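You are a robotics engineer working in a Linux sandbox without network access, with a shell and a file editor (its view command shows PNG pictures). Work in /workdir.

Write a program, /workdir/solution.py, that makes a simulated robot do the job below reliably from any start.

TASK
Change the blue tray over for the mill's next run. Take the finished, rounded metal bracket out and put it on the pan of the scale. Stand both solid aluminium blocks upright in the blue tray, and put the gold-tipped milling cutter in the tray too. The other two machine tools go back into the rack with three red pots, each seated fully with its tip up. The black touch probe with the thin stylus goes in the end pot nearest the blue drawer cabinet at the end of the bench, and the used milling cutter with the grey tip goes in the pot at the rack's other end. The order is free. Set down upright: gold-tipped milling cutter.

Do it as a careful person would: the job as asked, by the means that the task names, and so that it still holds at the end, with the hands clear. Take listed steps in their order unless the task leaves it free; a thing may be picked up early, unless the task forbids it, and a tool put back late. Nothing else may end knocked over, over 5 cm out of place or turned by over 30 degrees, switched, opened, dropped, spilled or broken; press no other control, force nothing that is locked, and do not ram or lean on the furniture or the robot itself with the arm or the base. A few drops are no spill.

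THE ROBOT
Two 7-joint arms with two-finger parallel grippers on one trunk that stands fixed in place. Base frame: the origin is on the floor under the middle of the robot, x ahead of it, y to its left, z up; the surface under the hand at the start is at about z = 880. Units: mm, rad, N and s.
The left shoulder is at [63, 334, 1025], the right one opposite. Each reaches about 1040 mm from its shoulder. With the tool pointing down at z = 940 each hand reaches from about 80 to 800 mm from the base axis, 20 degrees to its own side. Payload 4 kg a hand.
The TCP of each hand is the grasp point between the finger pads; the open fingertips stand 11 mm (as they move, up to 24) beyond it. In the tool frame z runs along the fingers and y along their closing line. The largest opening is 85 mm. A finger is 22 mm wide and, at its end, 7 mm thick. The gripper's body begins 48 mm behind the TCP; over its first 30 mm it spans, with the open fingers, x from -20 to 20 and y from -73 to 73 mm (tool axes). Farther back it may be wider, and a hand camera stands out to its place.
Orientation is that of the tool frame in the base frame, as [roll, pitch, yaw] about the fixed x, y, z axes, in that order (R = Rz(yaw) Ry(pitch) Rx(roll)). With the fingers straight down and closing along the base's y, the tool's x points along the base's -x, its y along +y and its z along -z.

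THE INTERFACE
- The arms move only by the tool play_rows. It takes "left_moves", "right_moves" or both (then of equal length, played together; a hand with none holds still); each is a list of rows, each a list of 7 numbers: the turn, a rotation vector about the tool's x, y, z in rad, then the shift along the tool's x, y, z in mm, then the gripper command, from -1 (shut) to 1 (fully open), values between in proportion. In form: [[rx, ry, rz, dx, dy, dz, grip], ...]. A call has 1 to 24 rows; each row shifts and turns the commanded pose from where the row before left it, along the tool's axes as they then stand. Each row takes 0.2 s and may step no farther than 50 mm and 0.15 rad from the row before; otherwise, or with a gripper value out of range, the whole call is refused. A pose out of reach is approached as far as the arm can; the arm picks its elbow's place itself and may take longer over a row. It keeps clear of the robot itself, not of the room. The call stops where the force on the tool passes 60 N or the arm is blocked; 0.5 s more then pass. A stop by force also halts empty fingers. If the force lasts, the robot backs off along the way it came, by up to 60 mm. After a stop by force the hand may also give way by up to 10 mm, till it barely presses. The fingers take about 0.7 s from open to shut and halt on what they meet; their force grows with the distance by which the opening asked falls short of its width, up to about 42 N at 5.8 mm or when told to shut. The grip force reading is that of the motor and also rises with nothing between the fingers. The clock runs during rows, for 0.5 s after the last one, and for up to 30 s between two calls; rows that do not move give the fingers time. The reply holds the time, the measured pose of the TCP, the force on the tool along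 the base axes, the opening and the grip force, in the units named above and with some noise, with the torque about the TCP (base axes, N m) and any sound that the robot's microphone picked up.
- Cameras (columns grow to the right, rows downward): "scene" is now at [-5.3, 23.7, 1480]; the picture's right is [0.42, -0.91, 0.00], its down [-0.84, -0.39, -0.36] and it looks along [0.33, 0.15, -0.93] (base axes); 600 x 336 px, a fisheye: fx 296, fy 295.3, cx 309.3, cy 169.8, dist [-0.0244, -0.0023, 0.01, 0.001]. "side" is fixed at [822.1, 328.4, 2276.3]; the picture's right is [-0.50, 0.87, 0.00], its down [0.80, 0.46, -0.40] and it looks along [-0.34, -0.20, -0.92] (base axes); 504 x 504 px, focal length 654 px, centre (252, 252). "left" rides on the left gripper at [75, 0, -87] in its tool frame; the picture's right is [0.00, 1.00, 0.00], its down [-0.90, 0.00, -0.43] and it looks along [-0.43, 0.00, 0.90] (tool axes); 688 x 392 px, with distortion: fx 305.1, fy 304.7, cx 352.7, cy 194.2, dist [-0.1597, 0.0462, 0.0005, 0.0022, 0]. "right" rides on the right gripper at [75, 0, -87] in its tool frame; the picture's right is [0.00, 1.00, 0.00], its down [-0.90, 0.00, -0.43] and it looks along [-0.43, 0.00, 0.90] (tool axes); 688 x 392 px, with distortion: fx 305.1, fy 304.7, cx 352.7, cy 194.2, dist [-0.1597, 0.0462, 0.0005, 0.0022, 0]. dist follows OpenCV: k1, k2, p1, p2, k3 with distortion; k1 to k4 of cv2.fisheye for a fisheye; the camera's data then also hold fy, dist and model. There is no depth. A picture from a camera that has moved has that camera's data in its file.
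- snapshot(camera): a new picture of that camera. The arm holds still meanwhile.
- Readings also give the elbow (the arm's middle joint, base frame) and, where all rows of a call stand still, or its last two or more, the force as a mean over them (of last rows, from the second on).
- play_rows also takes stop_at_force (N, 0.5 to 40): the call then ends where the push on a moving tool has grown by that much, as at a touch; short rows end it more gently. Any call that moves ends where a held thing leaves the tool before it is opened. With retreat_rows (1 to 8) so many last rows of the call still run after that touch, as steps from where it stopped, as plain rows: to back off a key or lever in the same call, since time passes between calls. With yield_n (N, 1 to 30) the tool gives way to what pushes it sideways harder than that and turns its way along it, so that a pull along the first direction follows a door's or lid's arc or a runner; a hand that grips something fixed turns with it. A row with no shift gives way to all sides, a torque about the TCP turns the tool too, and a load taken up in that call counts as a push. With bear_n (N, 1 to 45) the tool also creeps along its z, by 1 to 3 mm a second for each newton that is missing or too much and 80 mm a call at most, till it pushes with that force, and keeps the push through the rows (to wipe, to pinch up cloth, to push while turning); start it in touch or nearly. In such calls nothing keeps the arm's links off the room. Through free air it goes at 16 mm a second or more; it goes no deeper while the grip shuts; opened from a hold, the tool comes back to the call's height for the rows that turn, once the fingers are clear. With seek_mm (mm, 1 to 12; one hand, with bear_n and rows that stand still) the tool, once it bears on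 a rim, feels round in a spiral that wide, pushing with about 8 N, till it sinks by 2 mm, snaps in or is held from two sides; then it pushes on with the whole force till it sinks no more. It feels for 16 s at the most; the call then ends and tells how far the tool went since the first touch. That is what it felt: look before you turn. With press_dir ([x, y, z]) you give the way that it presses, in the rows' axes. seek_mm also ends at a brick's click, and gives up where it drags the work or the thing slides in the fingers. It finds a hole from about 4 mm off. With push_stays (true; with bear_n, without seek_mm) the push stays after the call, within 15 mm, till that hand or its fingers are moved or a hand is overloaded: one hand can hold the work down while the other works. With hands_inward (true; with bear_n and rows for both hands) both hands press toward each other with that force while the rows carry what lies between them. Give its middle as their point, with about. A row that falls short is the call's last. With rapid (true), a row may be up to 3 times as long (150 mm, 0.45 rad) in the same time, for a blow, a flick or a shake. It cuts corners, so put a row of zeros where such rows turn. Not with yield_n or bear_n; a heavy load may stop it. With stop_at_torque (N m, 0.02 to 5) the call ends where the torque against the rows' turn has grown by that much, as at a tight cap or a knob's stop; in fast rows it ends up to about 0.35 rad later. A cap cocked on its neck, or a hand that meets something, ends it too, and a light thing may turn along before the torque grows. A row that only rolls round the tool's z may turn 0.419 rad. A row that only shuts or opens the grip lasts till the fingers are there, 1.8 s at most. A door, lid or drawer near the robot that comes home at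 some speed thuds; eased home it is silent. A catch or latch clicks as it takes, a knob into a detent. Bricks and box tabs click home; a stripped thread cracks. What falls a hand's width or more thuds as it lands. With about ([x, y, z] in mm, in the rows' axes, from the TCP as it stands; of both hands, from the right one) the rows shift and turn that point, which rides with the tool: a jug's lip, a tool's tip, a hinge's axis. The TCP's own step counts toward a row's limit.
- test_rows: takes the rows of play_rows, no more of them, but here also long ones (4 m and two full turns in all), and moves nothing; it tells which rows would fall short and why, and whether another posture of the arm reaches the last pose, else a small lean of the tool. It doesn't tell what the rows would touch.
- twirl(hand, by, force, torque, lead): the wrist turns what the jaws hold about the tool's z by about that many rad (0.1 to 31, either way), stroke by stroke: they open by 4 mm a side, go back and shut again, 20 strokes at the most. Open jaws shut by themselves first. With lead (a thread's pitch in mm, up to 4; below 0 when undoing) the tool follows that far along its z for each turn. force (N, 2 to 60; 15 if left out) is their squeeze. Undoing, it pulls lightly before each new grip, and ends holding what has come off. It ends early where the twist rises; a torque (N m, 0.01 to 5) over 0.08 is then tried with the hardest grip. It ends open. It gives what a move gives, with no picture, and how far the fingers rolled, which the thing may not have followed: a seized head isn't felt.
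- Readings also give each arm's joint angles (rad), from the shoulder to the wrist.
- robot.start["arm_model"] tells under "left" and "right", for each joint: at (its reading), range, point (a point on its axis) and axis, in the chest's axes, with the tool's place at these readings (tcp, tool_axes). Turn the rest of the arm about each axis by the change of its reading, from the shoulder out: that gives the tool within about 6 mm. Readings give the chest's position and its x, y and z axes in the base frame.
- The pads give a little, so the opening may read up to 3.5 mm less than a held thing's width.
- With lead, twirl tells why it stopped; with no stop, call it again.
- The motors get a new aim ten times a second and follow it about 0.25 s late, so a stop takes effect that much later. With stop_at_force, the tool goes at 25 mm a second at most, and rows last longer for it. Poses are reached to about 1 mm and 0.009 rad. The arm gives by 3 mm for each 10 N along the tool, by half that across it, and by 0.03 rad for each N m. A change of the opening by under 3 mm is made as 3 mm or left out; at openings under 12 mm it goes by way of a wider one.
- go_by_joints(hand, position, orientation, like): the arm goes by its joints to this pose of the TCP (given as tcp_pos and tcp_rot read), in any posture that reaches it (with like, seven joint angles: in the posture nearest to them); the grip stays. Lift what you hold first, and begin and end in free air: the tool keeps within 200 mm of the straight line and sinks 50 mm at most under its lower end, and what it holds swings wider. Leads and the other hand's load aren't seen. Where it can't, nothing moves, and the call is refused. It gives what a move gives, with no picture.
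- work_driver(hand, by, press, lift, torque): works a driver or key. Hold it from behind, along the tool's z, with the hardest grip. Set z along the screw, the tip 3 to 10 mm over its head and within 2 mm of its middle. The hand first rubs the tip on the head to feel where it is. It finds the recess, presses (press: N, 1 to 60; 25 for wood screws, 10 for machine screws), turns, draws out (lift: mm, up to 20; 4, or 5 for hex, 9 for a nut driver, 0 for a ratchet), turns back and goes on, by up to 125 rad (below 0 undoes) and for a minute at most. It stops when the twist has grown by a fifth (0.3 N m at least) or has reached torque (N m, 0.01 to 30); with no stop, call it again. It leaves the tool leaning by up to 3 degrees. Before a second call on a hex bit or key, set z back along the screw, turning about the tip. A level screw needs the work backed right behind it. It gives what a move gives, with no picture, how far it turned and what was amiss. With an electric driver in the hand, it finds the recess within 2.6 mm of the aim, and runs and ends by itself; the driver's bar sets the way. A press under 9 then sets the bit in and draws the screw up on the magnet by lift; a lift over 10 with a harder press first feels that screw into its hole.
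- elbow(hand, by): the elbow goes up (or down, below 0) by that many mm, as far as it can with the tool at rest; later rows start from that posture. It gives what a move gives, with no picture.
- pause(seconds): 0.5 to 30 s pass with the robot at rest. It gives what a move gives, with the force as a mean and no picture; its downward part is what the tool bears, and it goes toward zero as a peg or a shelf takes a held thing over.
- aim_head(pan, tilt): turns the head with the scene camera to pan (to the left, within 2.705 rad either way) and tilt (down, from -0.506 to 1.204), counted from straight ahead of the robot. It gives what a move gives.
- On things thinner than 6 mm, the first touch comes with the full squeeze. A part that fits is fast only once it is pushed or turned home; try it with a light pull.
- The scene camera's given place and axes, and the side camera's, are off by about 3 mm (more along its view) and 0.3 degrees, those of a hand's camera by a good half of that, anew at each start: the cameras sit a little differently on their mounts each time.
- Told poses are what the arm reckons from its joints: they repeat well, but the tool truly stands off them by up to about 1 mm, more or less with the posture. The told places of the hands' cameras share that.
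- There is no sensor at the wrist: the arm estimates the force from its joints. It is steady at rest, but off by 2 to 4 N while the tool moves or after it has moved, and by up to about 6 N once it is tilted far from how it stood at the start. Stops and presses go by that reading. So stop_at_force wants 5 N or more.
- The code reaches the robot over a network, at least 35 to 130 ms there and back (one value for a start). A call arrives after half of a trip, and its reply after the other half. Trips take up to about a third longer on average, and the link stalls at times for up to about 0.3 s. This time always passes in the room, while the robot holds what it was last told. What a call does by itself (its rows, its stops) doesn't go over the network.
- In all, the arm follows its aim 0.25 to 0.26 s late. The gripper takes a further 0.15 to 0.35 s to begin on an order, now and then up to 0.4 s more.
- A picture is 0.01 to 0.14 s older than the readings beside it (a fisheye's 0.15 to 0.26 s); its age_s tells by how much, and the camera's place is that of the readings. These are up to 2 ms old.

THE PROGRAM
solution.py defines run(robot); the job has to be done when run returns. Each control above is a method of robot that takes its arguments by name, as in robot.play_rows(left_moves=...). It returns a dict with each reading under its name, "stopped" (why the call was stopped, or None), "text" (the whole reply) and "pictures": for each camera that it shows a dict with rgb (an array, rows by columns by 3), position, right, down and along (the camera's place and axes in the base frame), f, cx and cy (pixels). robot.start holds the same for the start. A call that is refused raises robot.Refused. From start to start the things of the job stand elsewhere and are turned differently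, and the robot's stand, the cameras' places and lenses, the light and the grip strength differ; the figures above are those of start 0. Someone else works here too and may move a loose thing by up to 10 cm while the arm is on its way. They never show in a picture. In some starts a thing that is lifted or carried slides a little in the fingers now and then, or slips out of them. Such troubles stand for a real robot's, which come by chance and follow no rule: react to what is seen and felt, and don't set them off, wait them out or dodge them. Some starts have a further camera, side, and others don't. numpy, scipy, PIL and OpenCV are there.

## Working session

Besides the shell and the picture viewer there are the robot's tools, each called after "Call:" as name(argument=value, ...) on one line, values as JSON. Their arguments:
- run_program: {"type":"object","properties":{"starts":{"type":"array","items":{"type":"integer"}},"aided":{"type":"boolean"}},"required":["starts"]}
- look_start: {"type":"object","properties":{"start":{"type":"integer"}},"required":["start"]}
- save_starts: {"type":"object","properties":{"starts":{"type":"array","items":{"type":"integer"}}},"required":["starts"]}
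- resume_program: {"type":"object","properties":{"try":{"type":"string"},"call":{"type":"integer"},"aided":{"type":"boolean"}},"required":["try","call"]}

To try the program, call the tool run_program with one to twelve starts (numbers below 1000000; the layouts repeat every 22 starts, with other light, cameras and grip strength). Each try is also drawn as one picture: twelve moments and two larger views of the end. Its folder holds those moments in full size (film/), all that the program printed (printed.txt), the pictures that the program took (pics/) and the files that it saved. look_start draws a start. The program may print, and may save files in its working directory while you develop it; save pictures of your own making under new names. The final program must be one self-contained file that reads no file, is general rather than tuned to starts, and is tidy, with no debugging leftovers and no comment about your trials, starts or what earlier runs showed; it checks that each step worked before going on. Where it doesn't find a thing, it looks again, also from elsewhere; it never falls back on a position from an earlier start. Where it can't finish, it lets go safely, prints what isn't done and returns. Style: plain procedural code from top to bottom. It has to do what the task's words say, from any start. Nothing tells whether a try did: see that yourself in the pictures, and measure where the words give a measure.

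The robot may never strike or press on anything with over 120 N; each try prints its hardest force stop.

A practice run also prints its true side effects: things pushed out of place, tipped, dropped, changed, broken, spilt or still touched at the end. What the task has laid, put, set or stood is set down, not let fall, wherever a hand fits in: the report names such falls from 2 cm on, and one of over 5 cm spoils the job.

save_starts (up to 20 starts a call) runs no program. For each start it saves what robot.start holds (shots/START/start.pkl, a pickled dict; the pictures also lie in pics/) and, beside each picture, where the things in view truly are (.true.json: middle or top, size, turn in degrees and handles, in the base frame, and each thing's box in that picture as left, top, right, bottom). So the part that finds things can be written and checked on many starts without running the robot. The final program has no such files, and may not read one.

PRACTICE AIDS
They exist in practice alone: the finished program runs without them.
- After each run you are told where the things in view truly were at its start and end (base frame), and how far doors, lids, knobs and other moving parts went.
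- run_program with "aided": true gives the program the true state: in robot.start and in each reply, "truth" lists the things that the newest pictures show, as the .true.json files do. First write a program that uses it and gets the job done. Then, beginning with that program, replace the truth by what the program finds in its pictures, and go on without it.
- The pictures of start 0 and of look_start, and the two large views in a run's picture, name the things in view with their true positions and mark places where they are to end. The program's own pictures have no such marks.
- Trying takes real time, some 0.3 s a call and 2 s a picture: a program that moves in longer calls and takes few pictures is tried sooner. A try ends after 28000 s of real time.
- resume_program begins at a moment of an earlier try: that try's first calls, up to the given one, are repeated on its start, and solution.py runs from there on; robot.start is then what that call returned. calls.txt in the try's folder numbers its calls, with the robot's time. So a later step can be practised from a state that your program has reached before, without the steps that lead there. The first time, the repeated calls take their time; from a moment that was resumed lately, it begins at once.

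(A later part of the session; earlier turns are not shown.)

View /tmp/v/b.png

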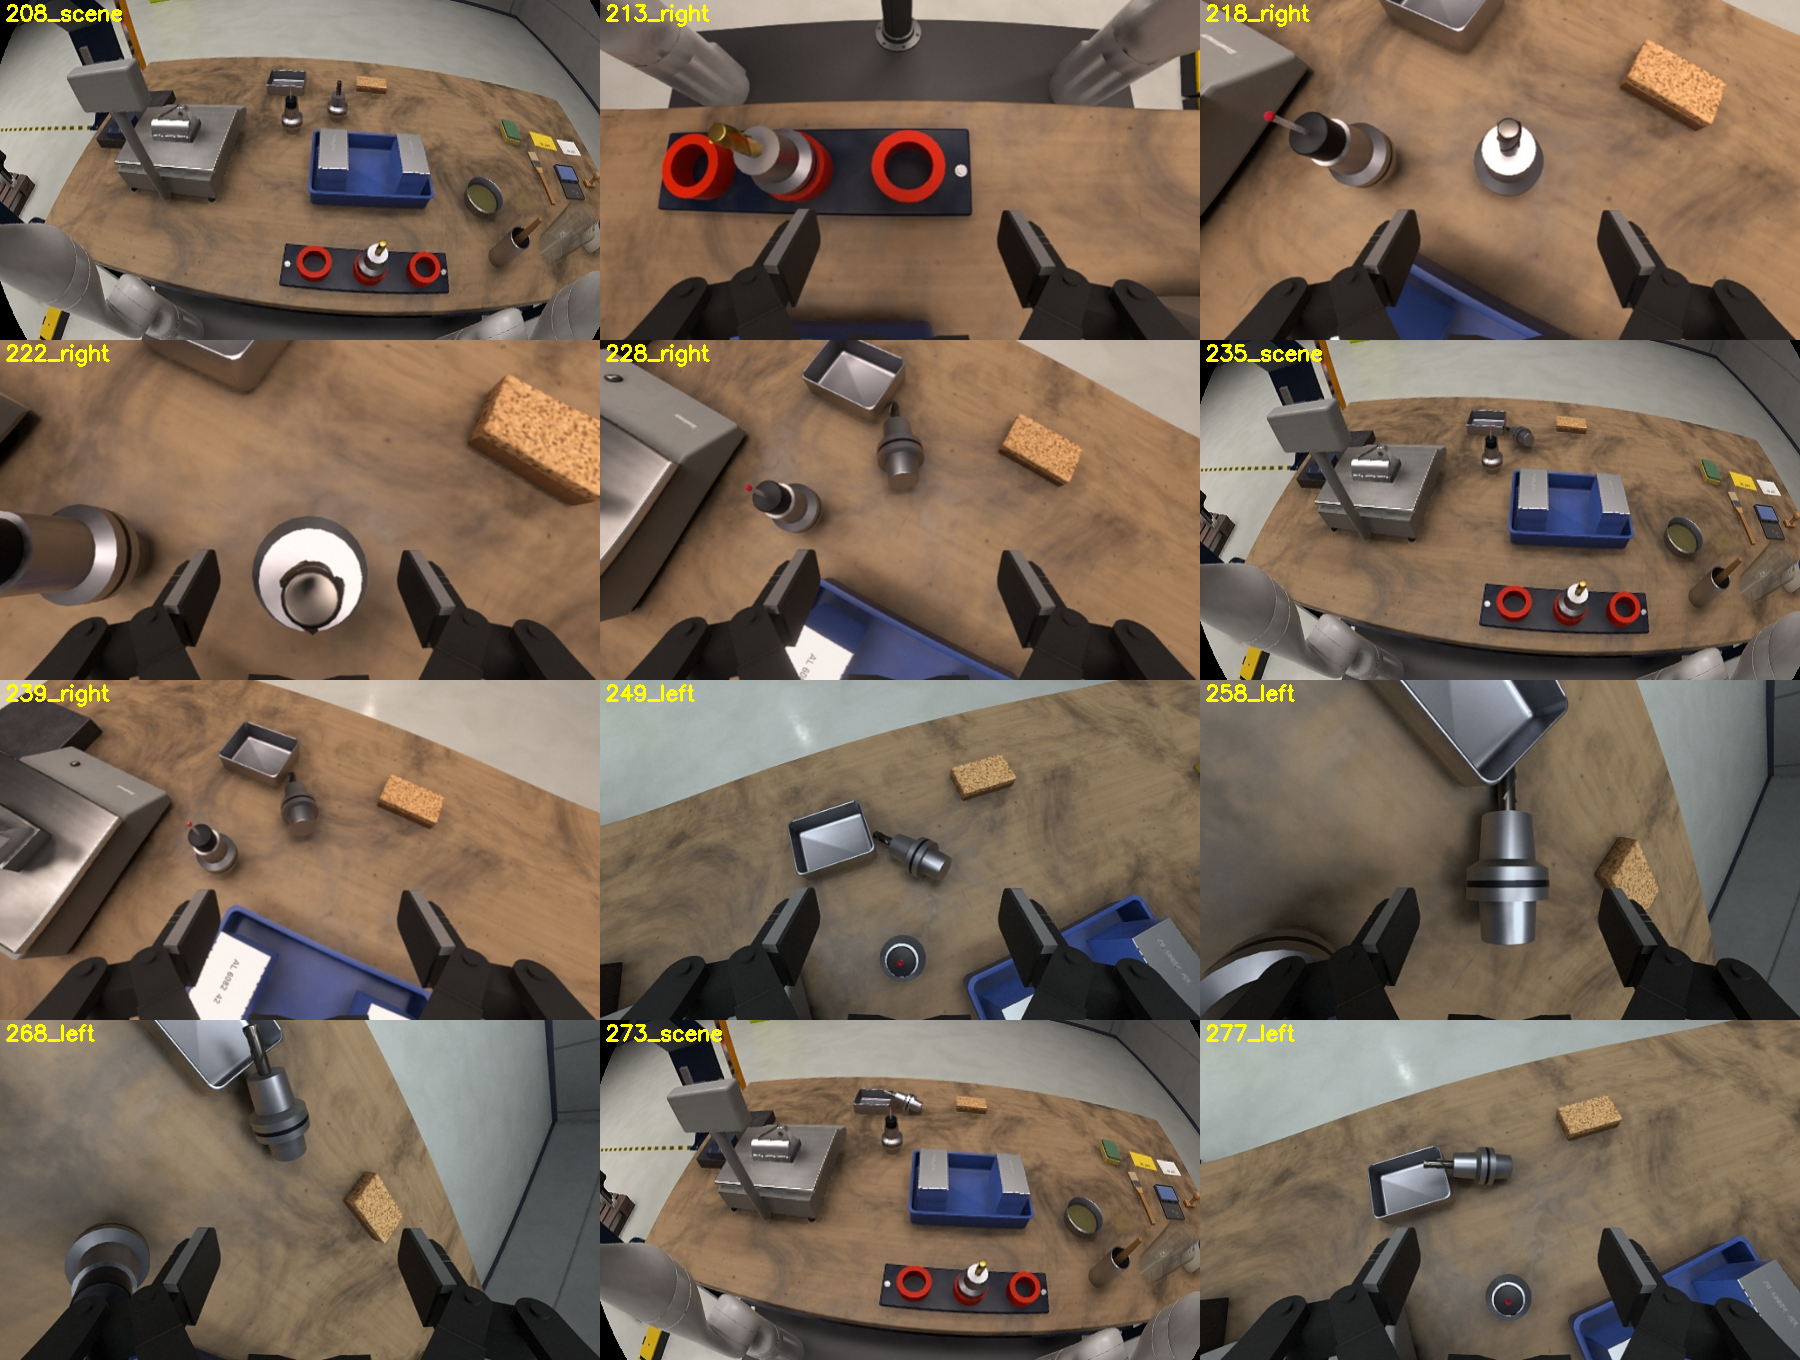

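View /tmp/v/c.png

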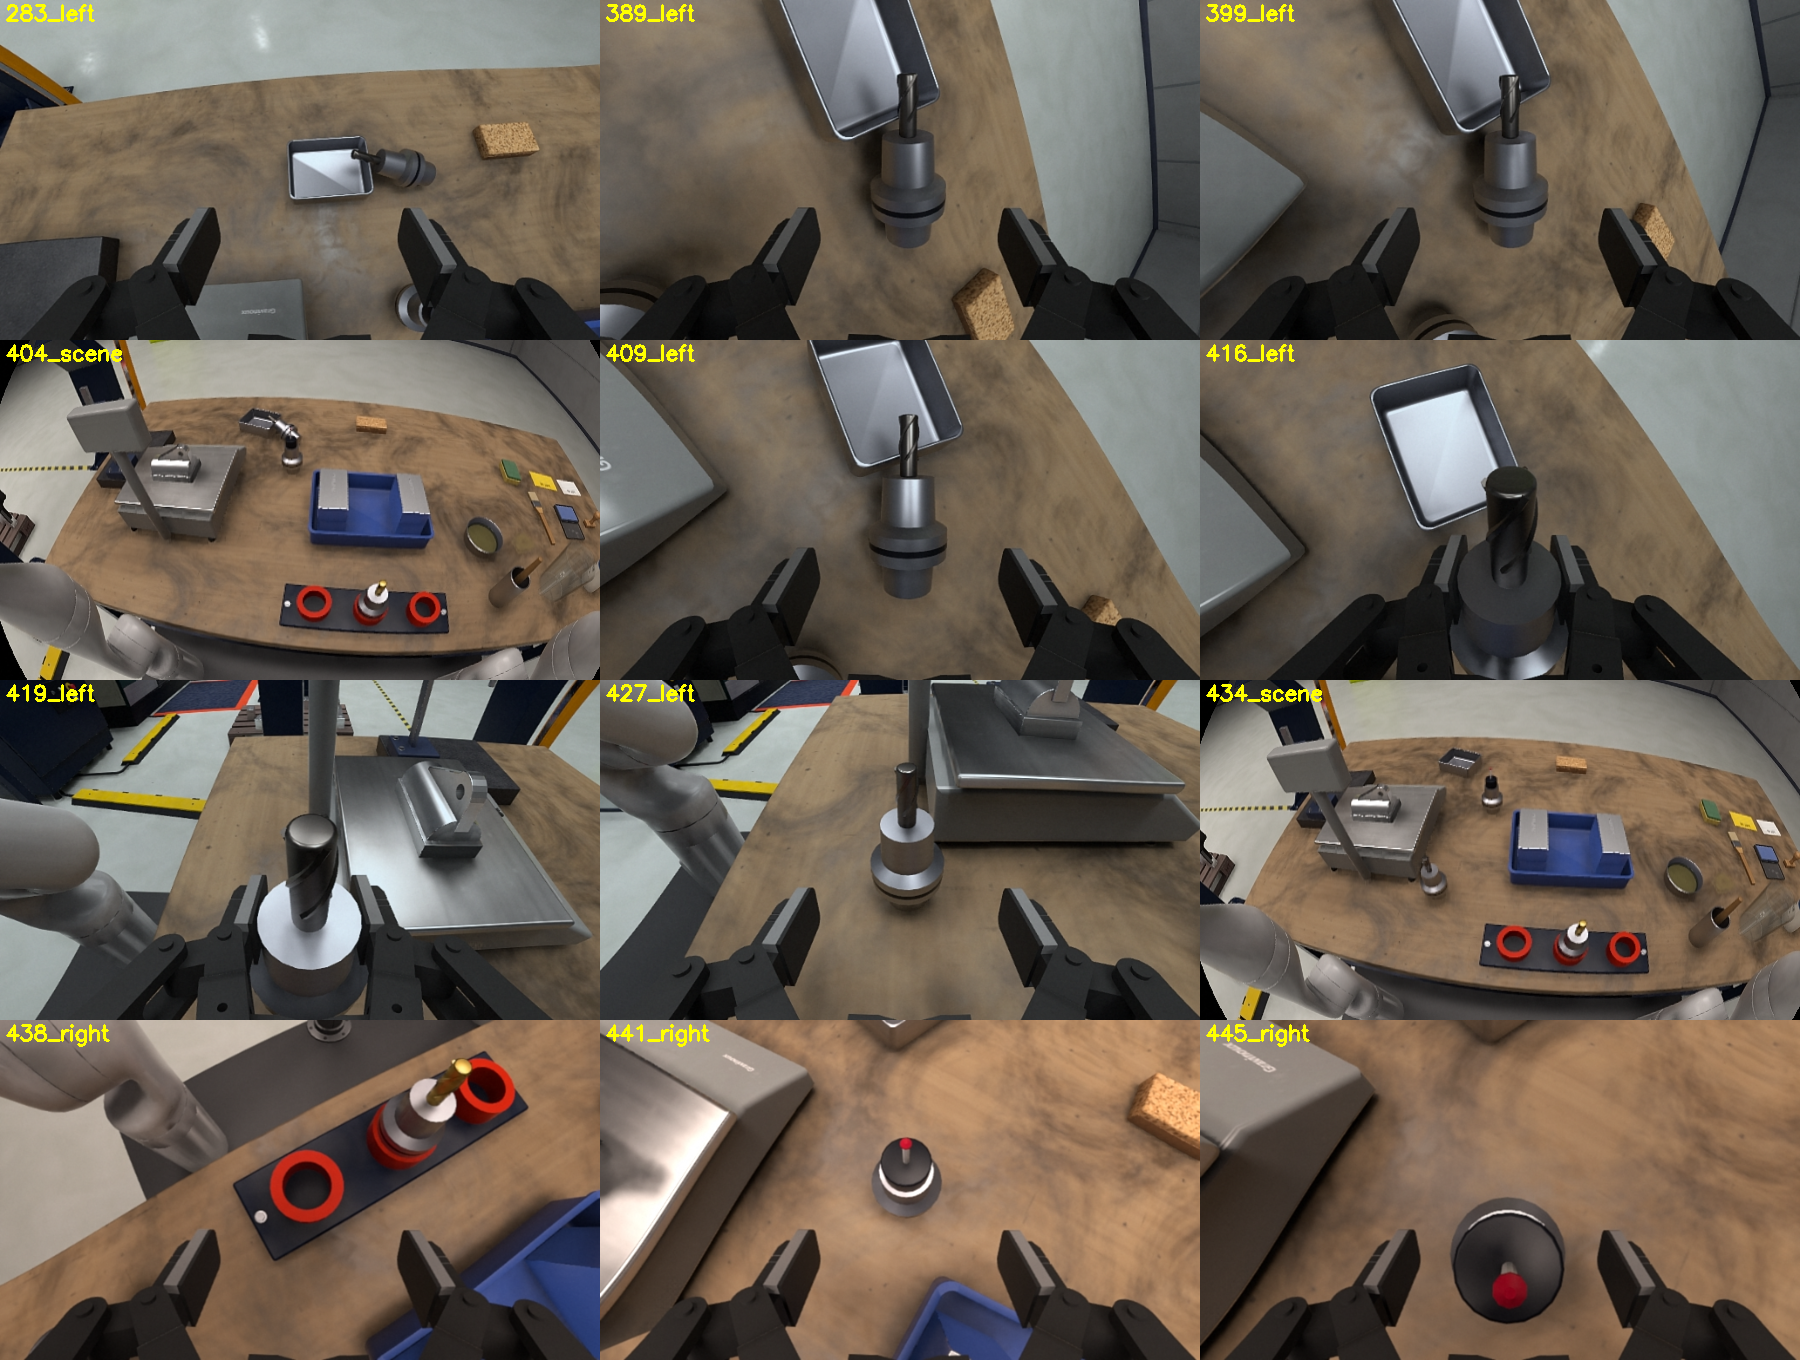

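```bash
cd /workdir; for d in runs/034_start* runs/035_start*; do echo $d calls $(wc -l < $d/calls.txt) scene $(ls $d/pics | grep -c scene.png) $(cmp -s $d/solution.py solution.py && echo samefile) "$(cat $d/printed.txt | tr '\n' ' ')"; done
grep -nE "open\(|pickle|imwrite|imread|truth|np\.(load|save)|start [0-9]|trial|debug|TODO" solution.py; grep -nE "^(import|from)" solution.py; grep -n "print(" solution.py
python3 - <<'E'
import cv2, numpy as np, glob
rows=[]
for d in sorted(glob.glob('/workdir/runs/034_start*')+glob.glob('/workdir/runs/035_start*')):
    if d.endswith('672'): continue
    fs=sorted(glob.glob(d+'/pics/*_scene.png'))[1:]
    t=[]
    for f in fs[:13]:
        im=cv2.resize(cv2.imread(f)[40:330,80:520],(220,145),interpolation=cv2.INTER_AREA); cv2.putText(im,d[-3:]+' '+f.split('/')[-1][:3],(2,12),0,0.4,(0,255,255),1); t.append(im)
    while len(t)<13: t.append(np.zeros((145,220,3),np.uint8))
    rows.append(np.hstack(t))
cv2.imwrite('/tmp/v/d.png',np.vstack(rows))
E
```

```text
runs/034_start663 calls 217 scene 13 samefile The tray is changed over. 
runs/034_start664 calls 293 scene 16 samefile The tray is changed over. 
runs/034_start665 calls 270 scene 16 samefile The tray is changed over. 
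runs/034_start666 calls 200 scene 13 samefile The tray is changed over. 
runs/034_start667 calls 233 scene 14 samefile The tray is changed over. 
runs/034_start668 calls 202 scene 13 samefile The tray is changed over. 
runs/035_start669 calls 244 scene 17 samefile The tray is changed over. 
runs/035_start670 calls 211 scene 13 samefile The tray is changed over. 
runs/035_start671 calls 202 scene 13 samefile The tray is changed over. 
runs/035_start672 calls 494 scene 21 samefile The tray is changed over. 
runs/035_start673 calls 202 scene 13 samefile The tray is changed over. 
runs/035_start674 calls 257 scene 15 samefile The tray is changed over. 
10:from itertools import product
12:import cv2
13:import numpy as np
14:from scipy.spatial.transform import Rotation, Slerp
1150:        print("A call was refused:", refusal)
1654:    print("Not done: " + ", ".join(left) if left else "The tray is changed over.")
```

```bash
cd /workdir; python3 - <<'E'
import cv2, numpy as np, glob
for k,group in enumerate([['034_start664','034_start665'],['034_start667','035_start669','035_start674']]):
    rows=[]
    for g in group:
        fs=sorted(glob.glob('/workdir/runs/%s/pics/*.png'%g))[8:]
        fs=[f for f in fs if 'scene' not in f]
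        t=[]
        for f in fs:
            im=cv2.resize(cv2.imread(f),(190,108),interpolation=cv2.INTER_AREA); cv2.putText(im,g[-3:]+' '+f.split('/')[-1][:5],(2,12),0,0.4,(0,255,255),1); t.append(im)
        while len(t)%10: t.append(np.zeros((108,190,3),np.uint8))
        rows+= [np.hstack(t[i:i+10]) for i in range(0,len(t),10)]
    cv2.imwrite('/tmp/v/e%d.png'%k,np.vstack(rows))
E
```

```text
(no output)
```

View /tmp/v/e0.png

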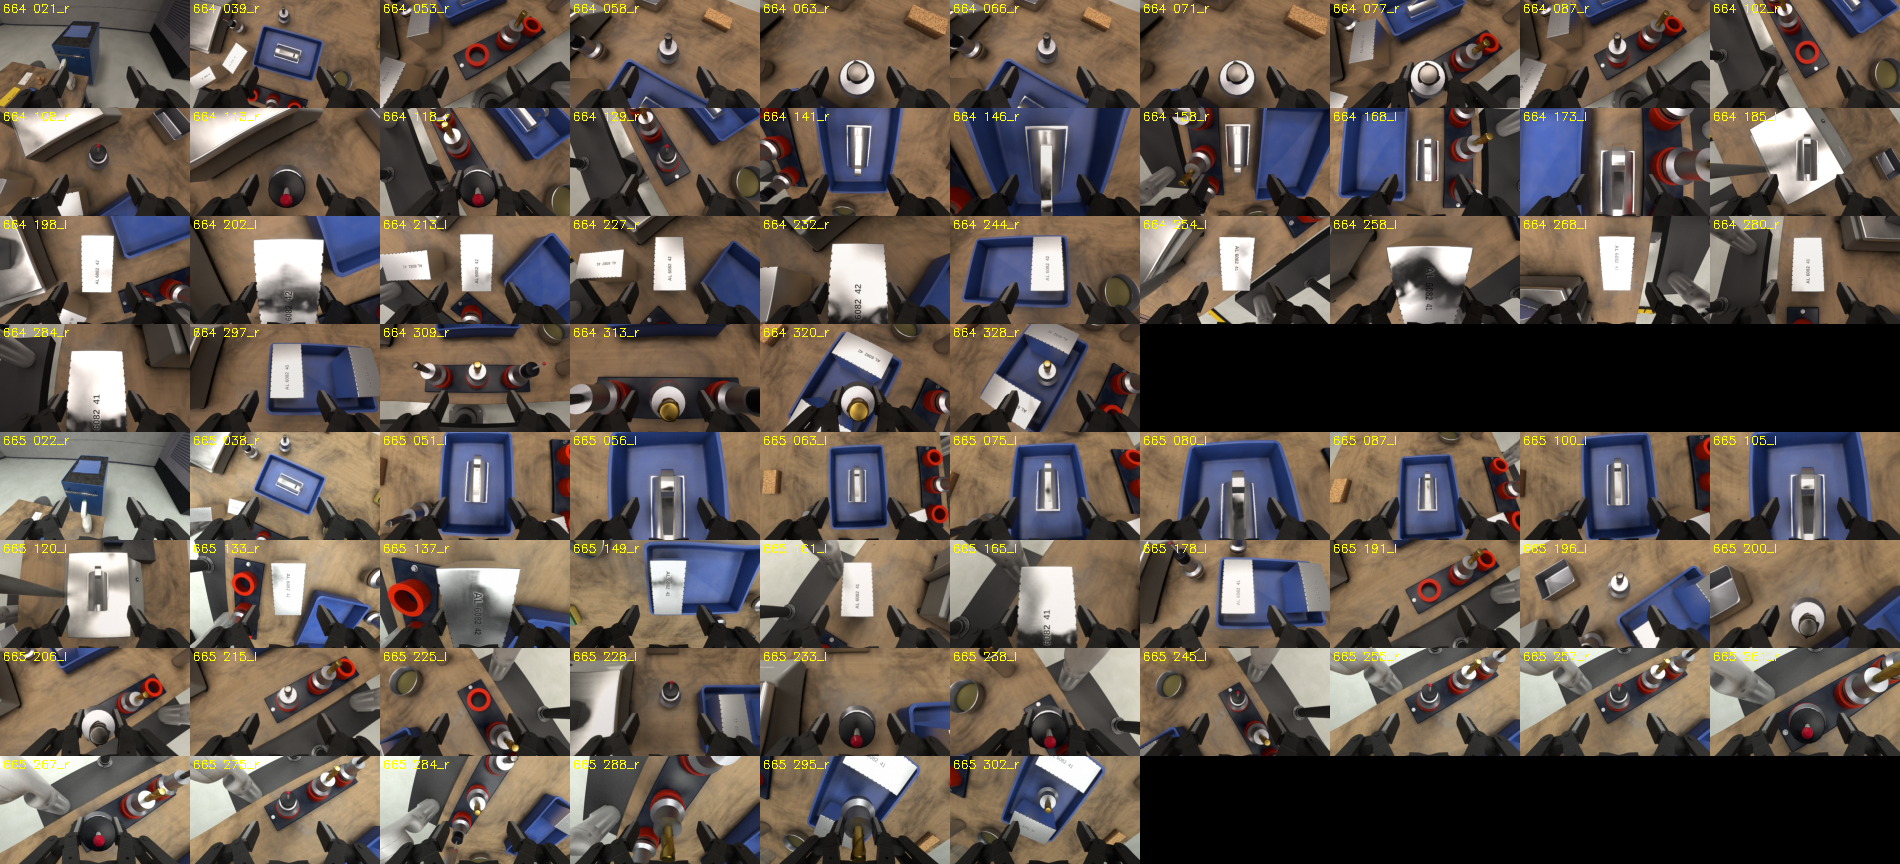

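View /tmp/v/e1.png

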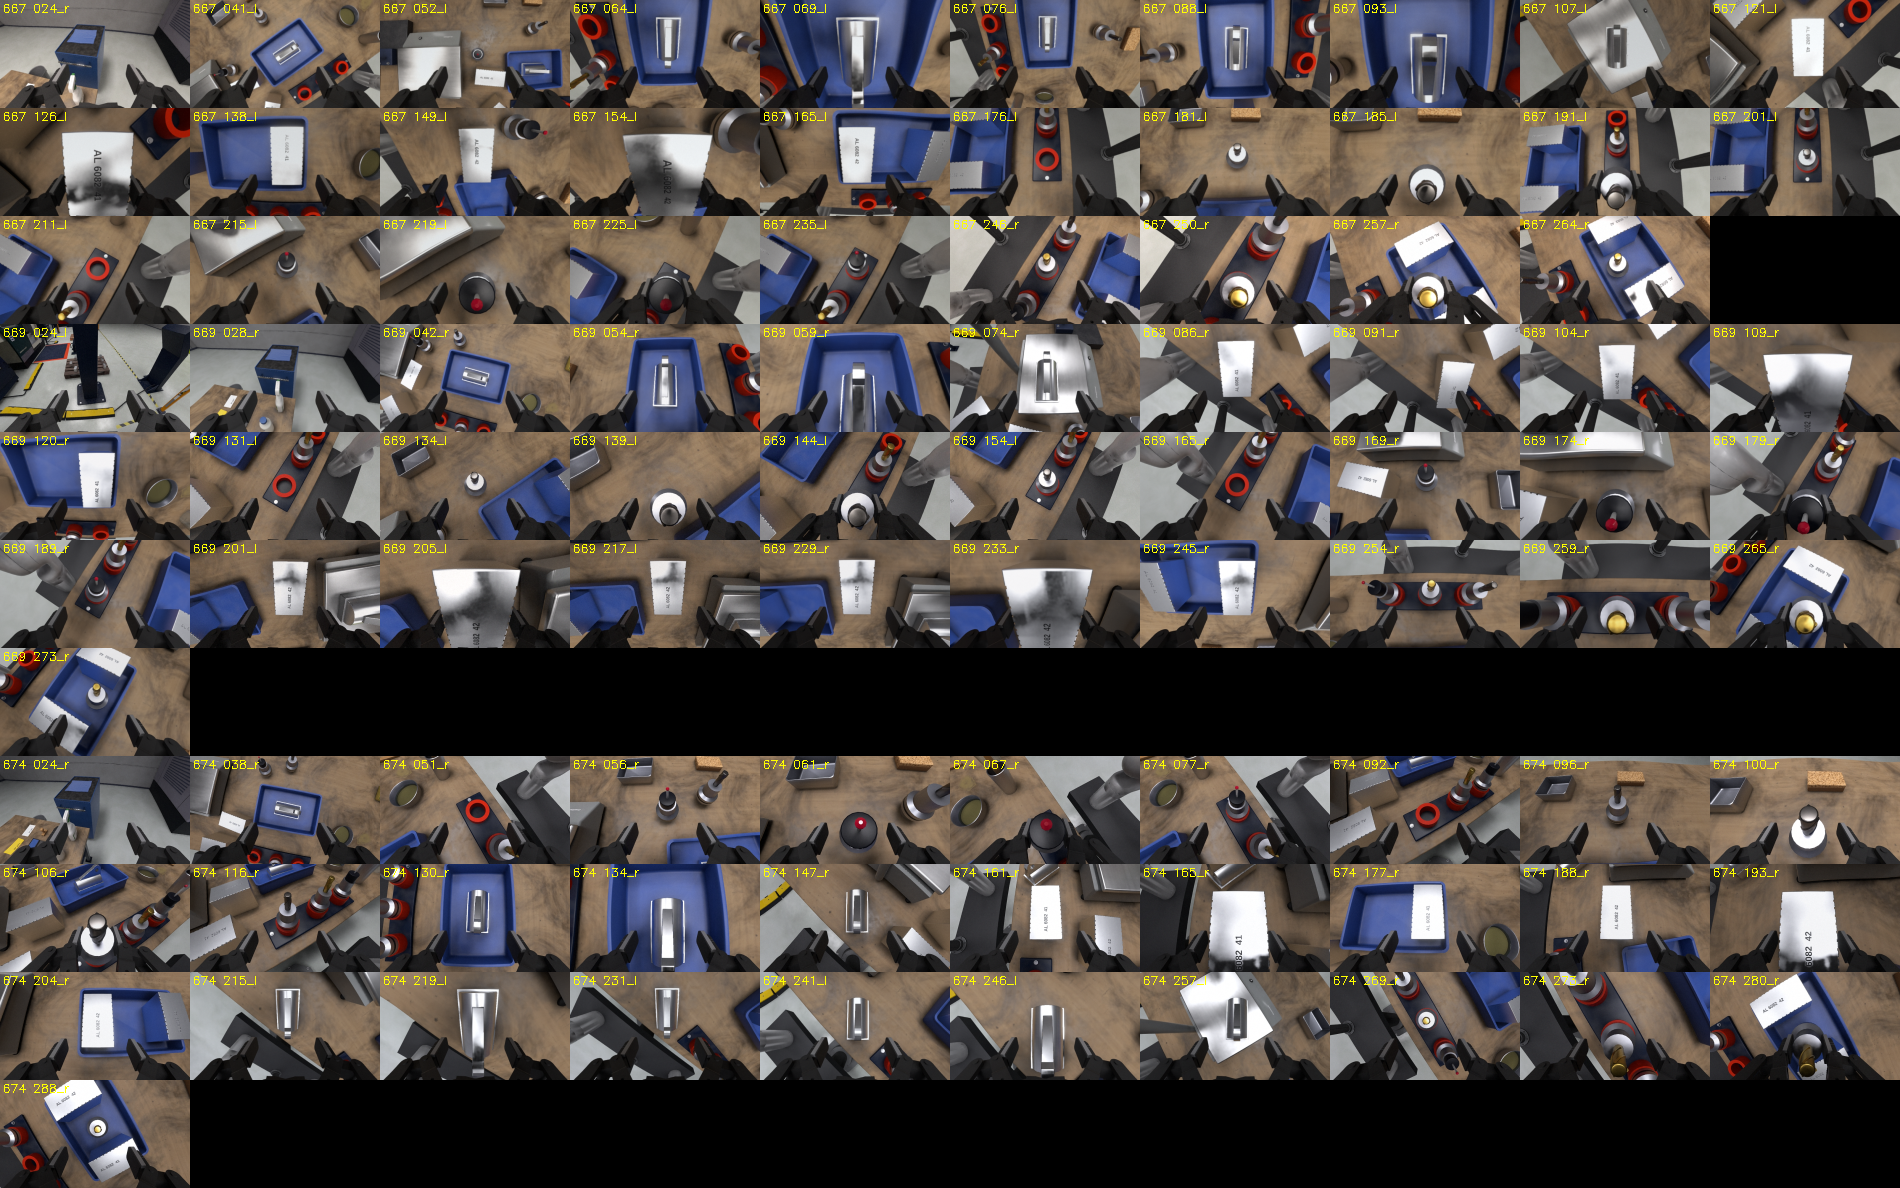

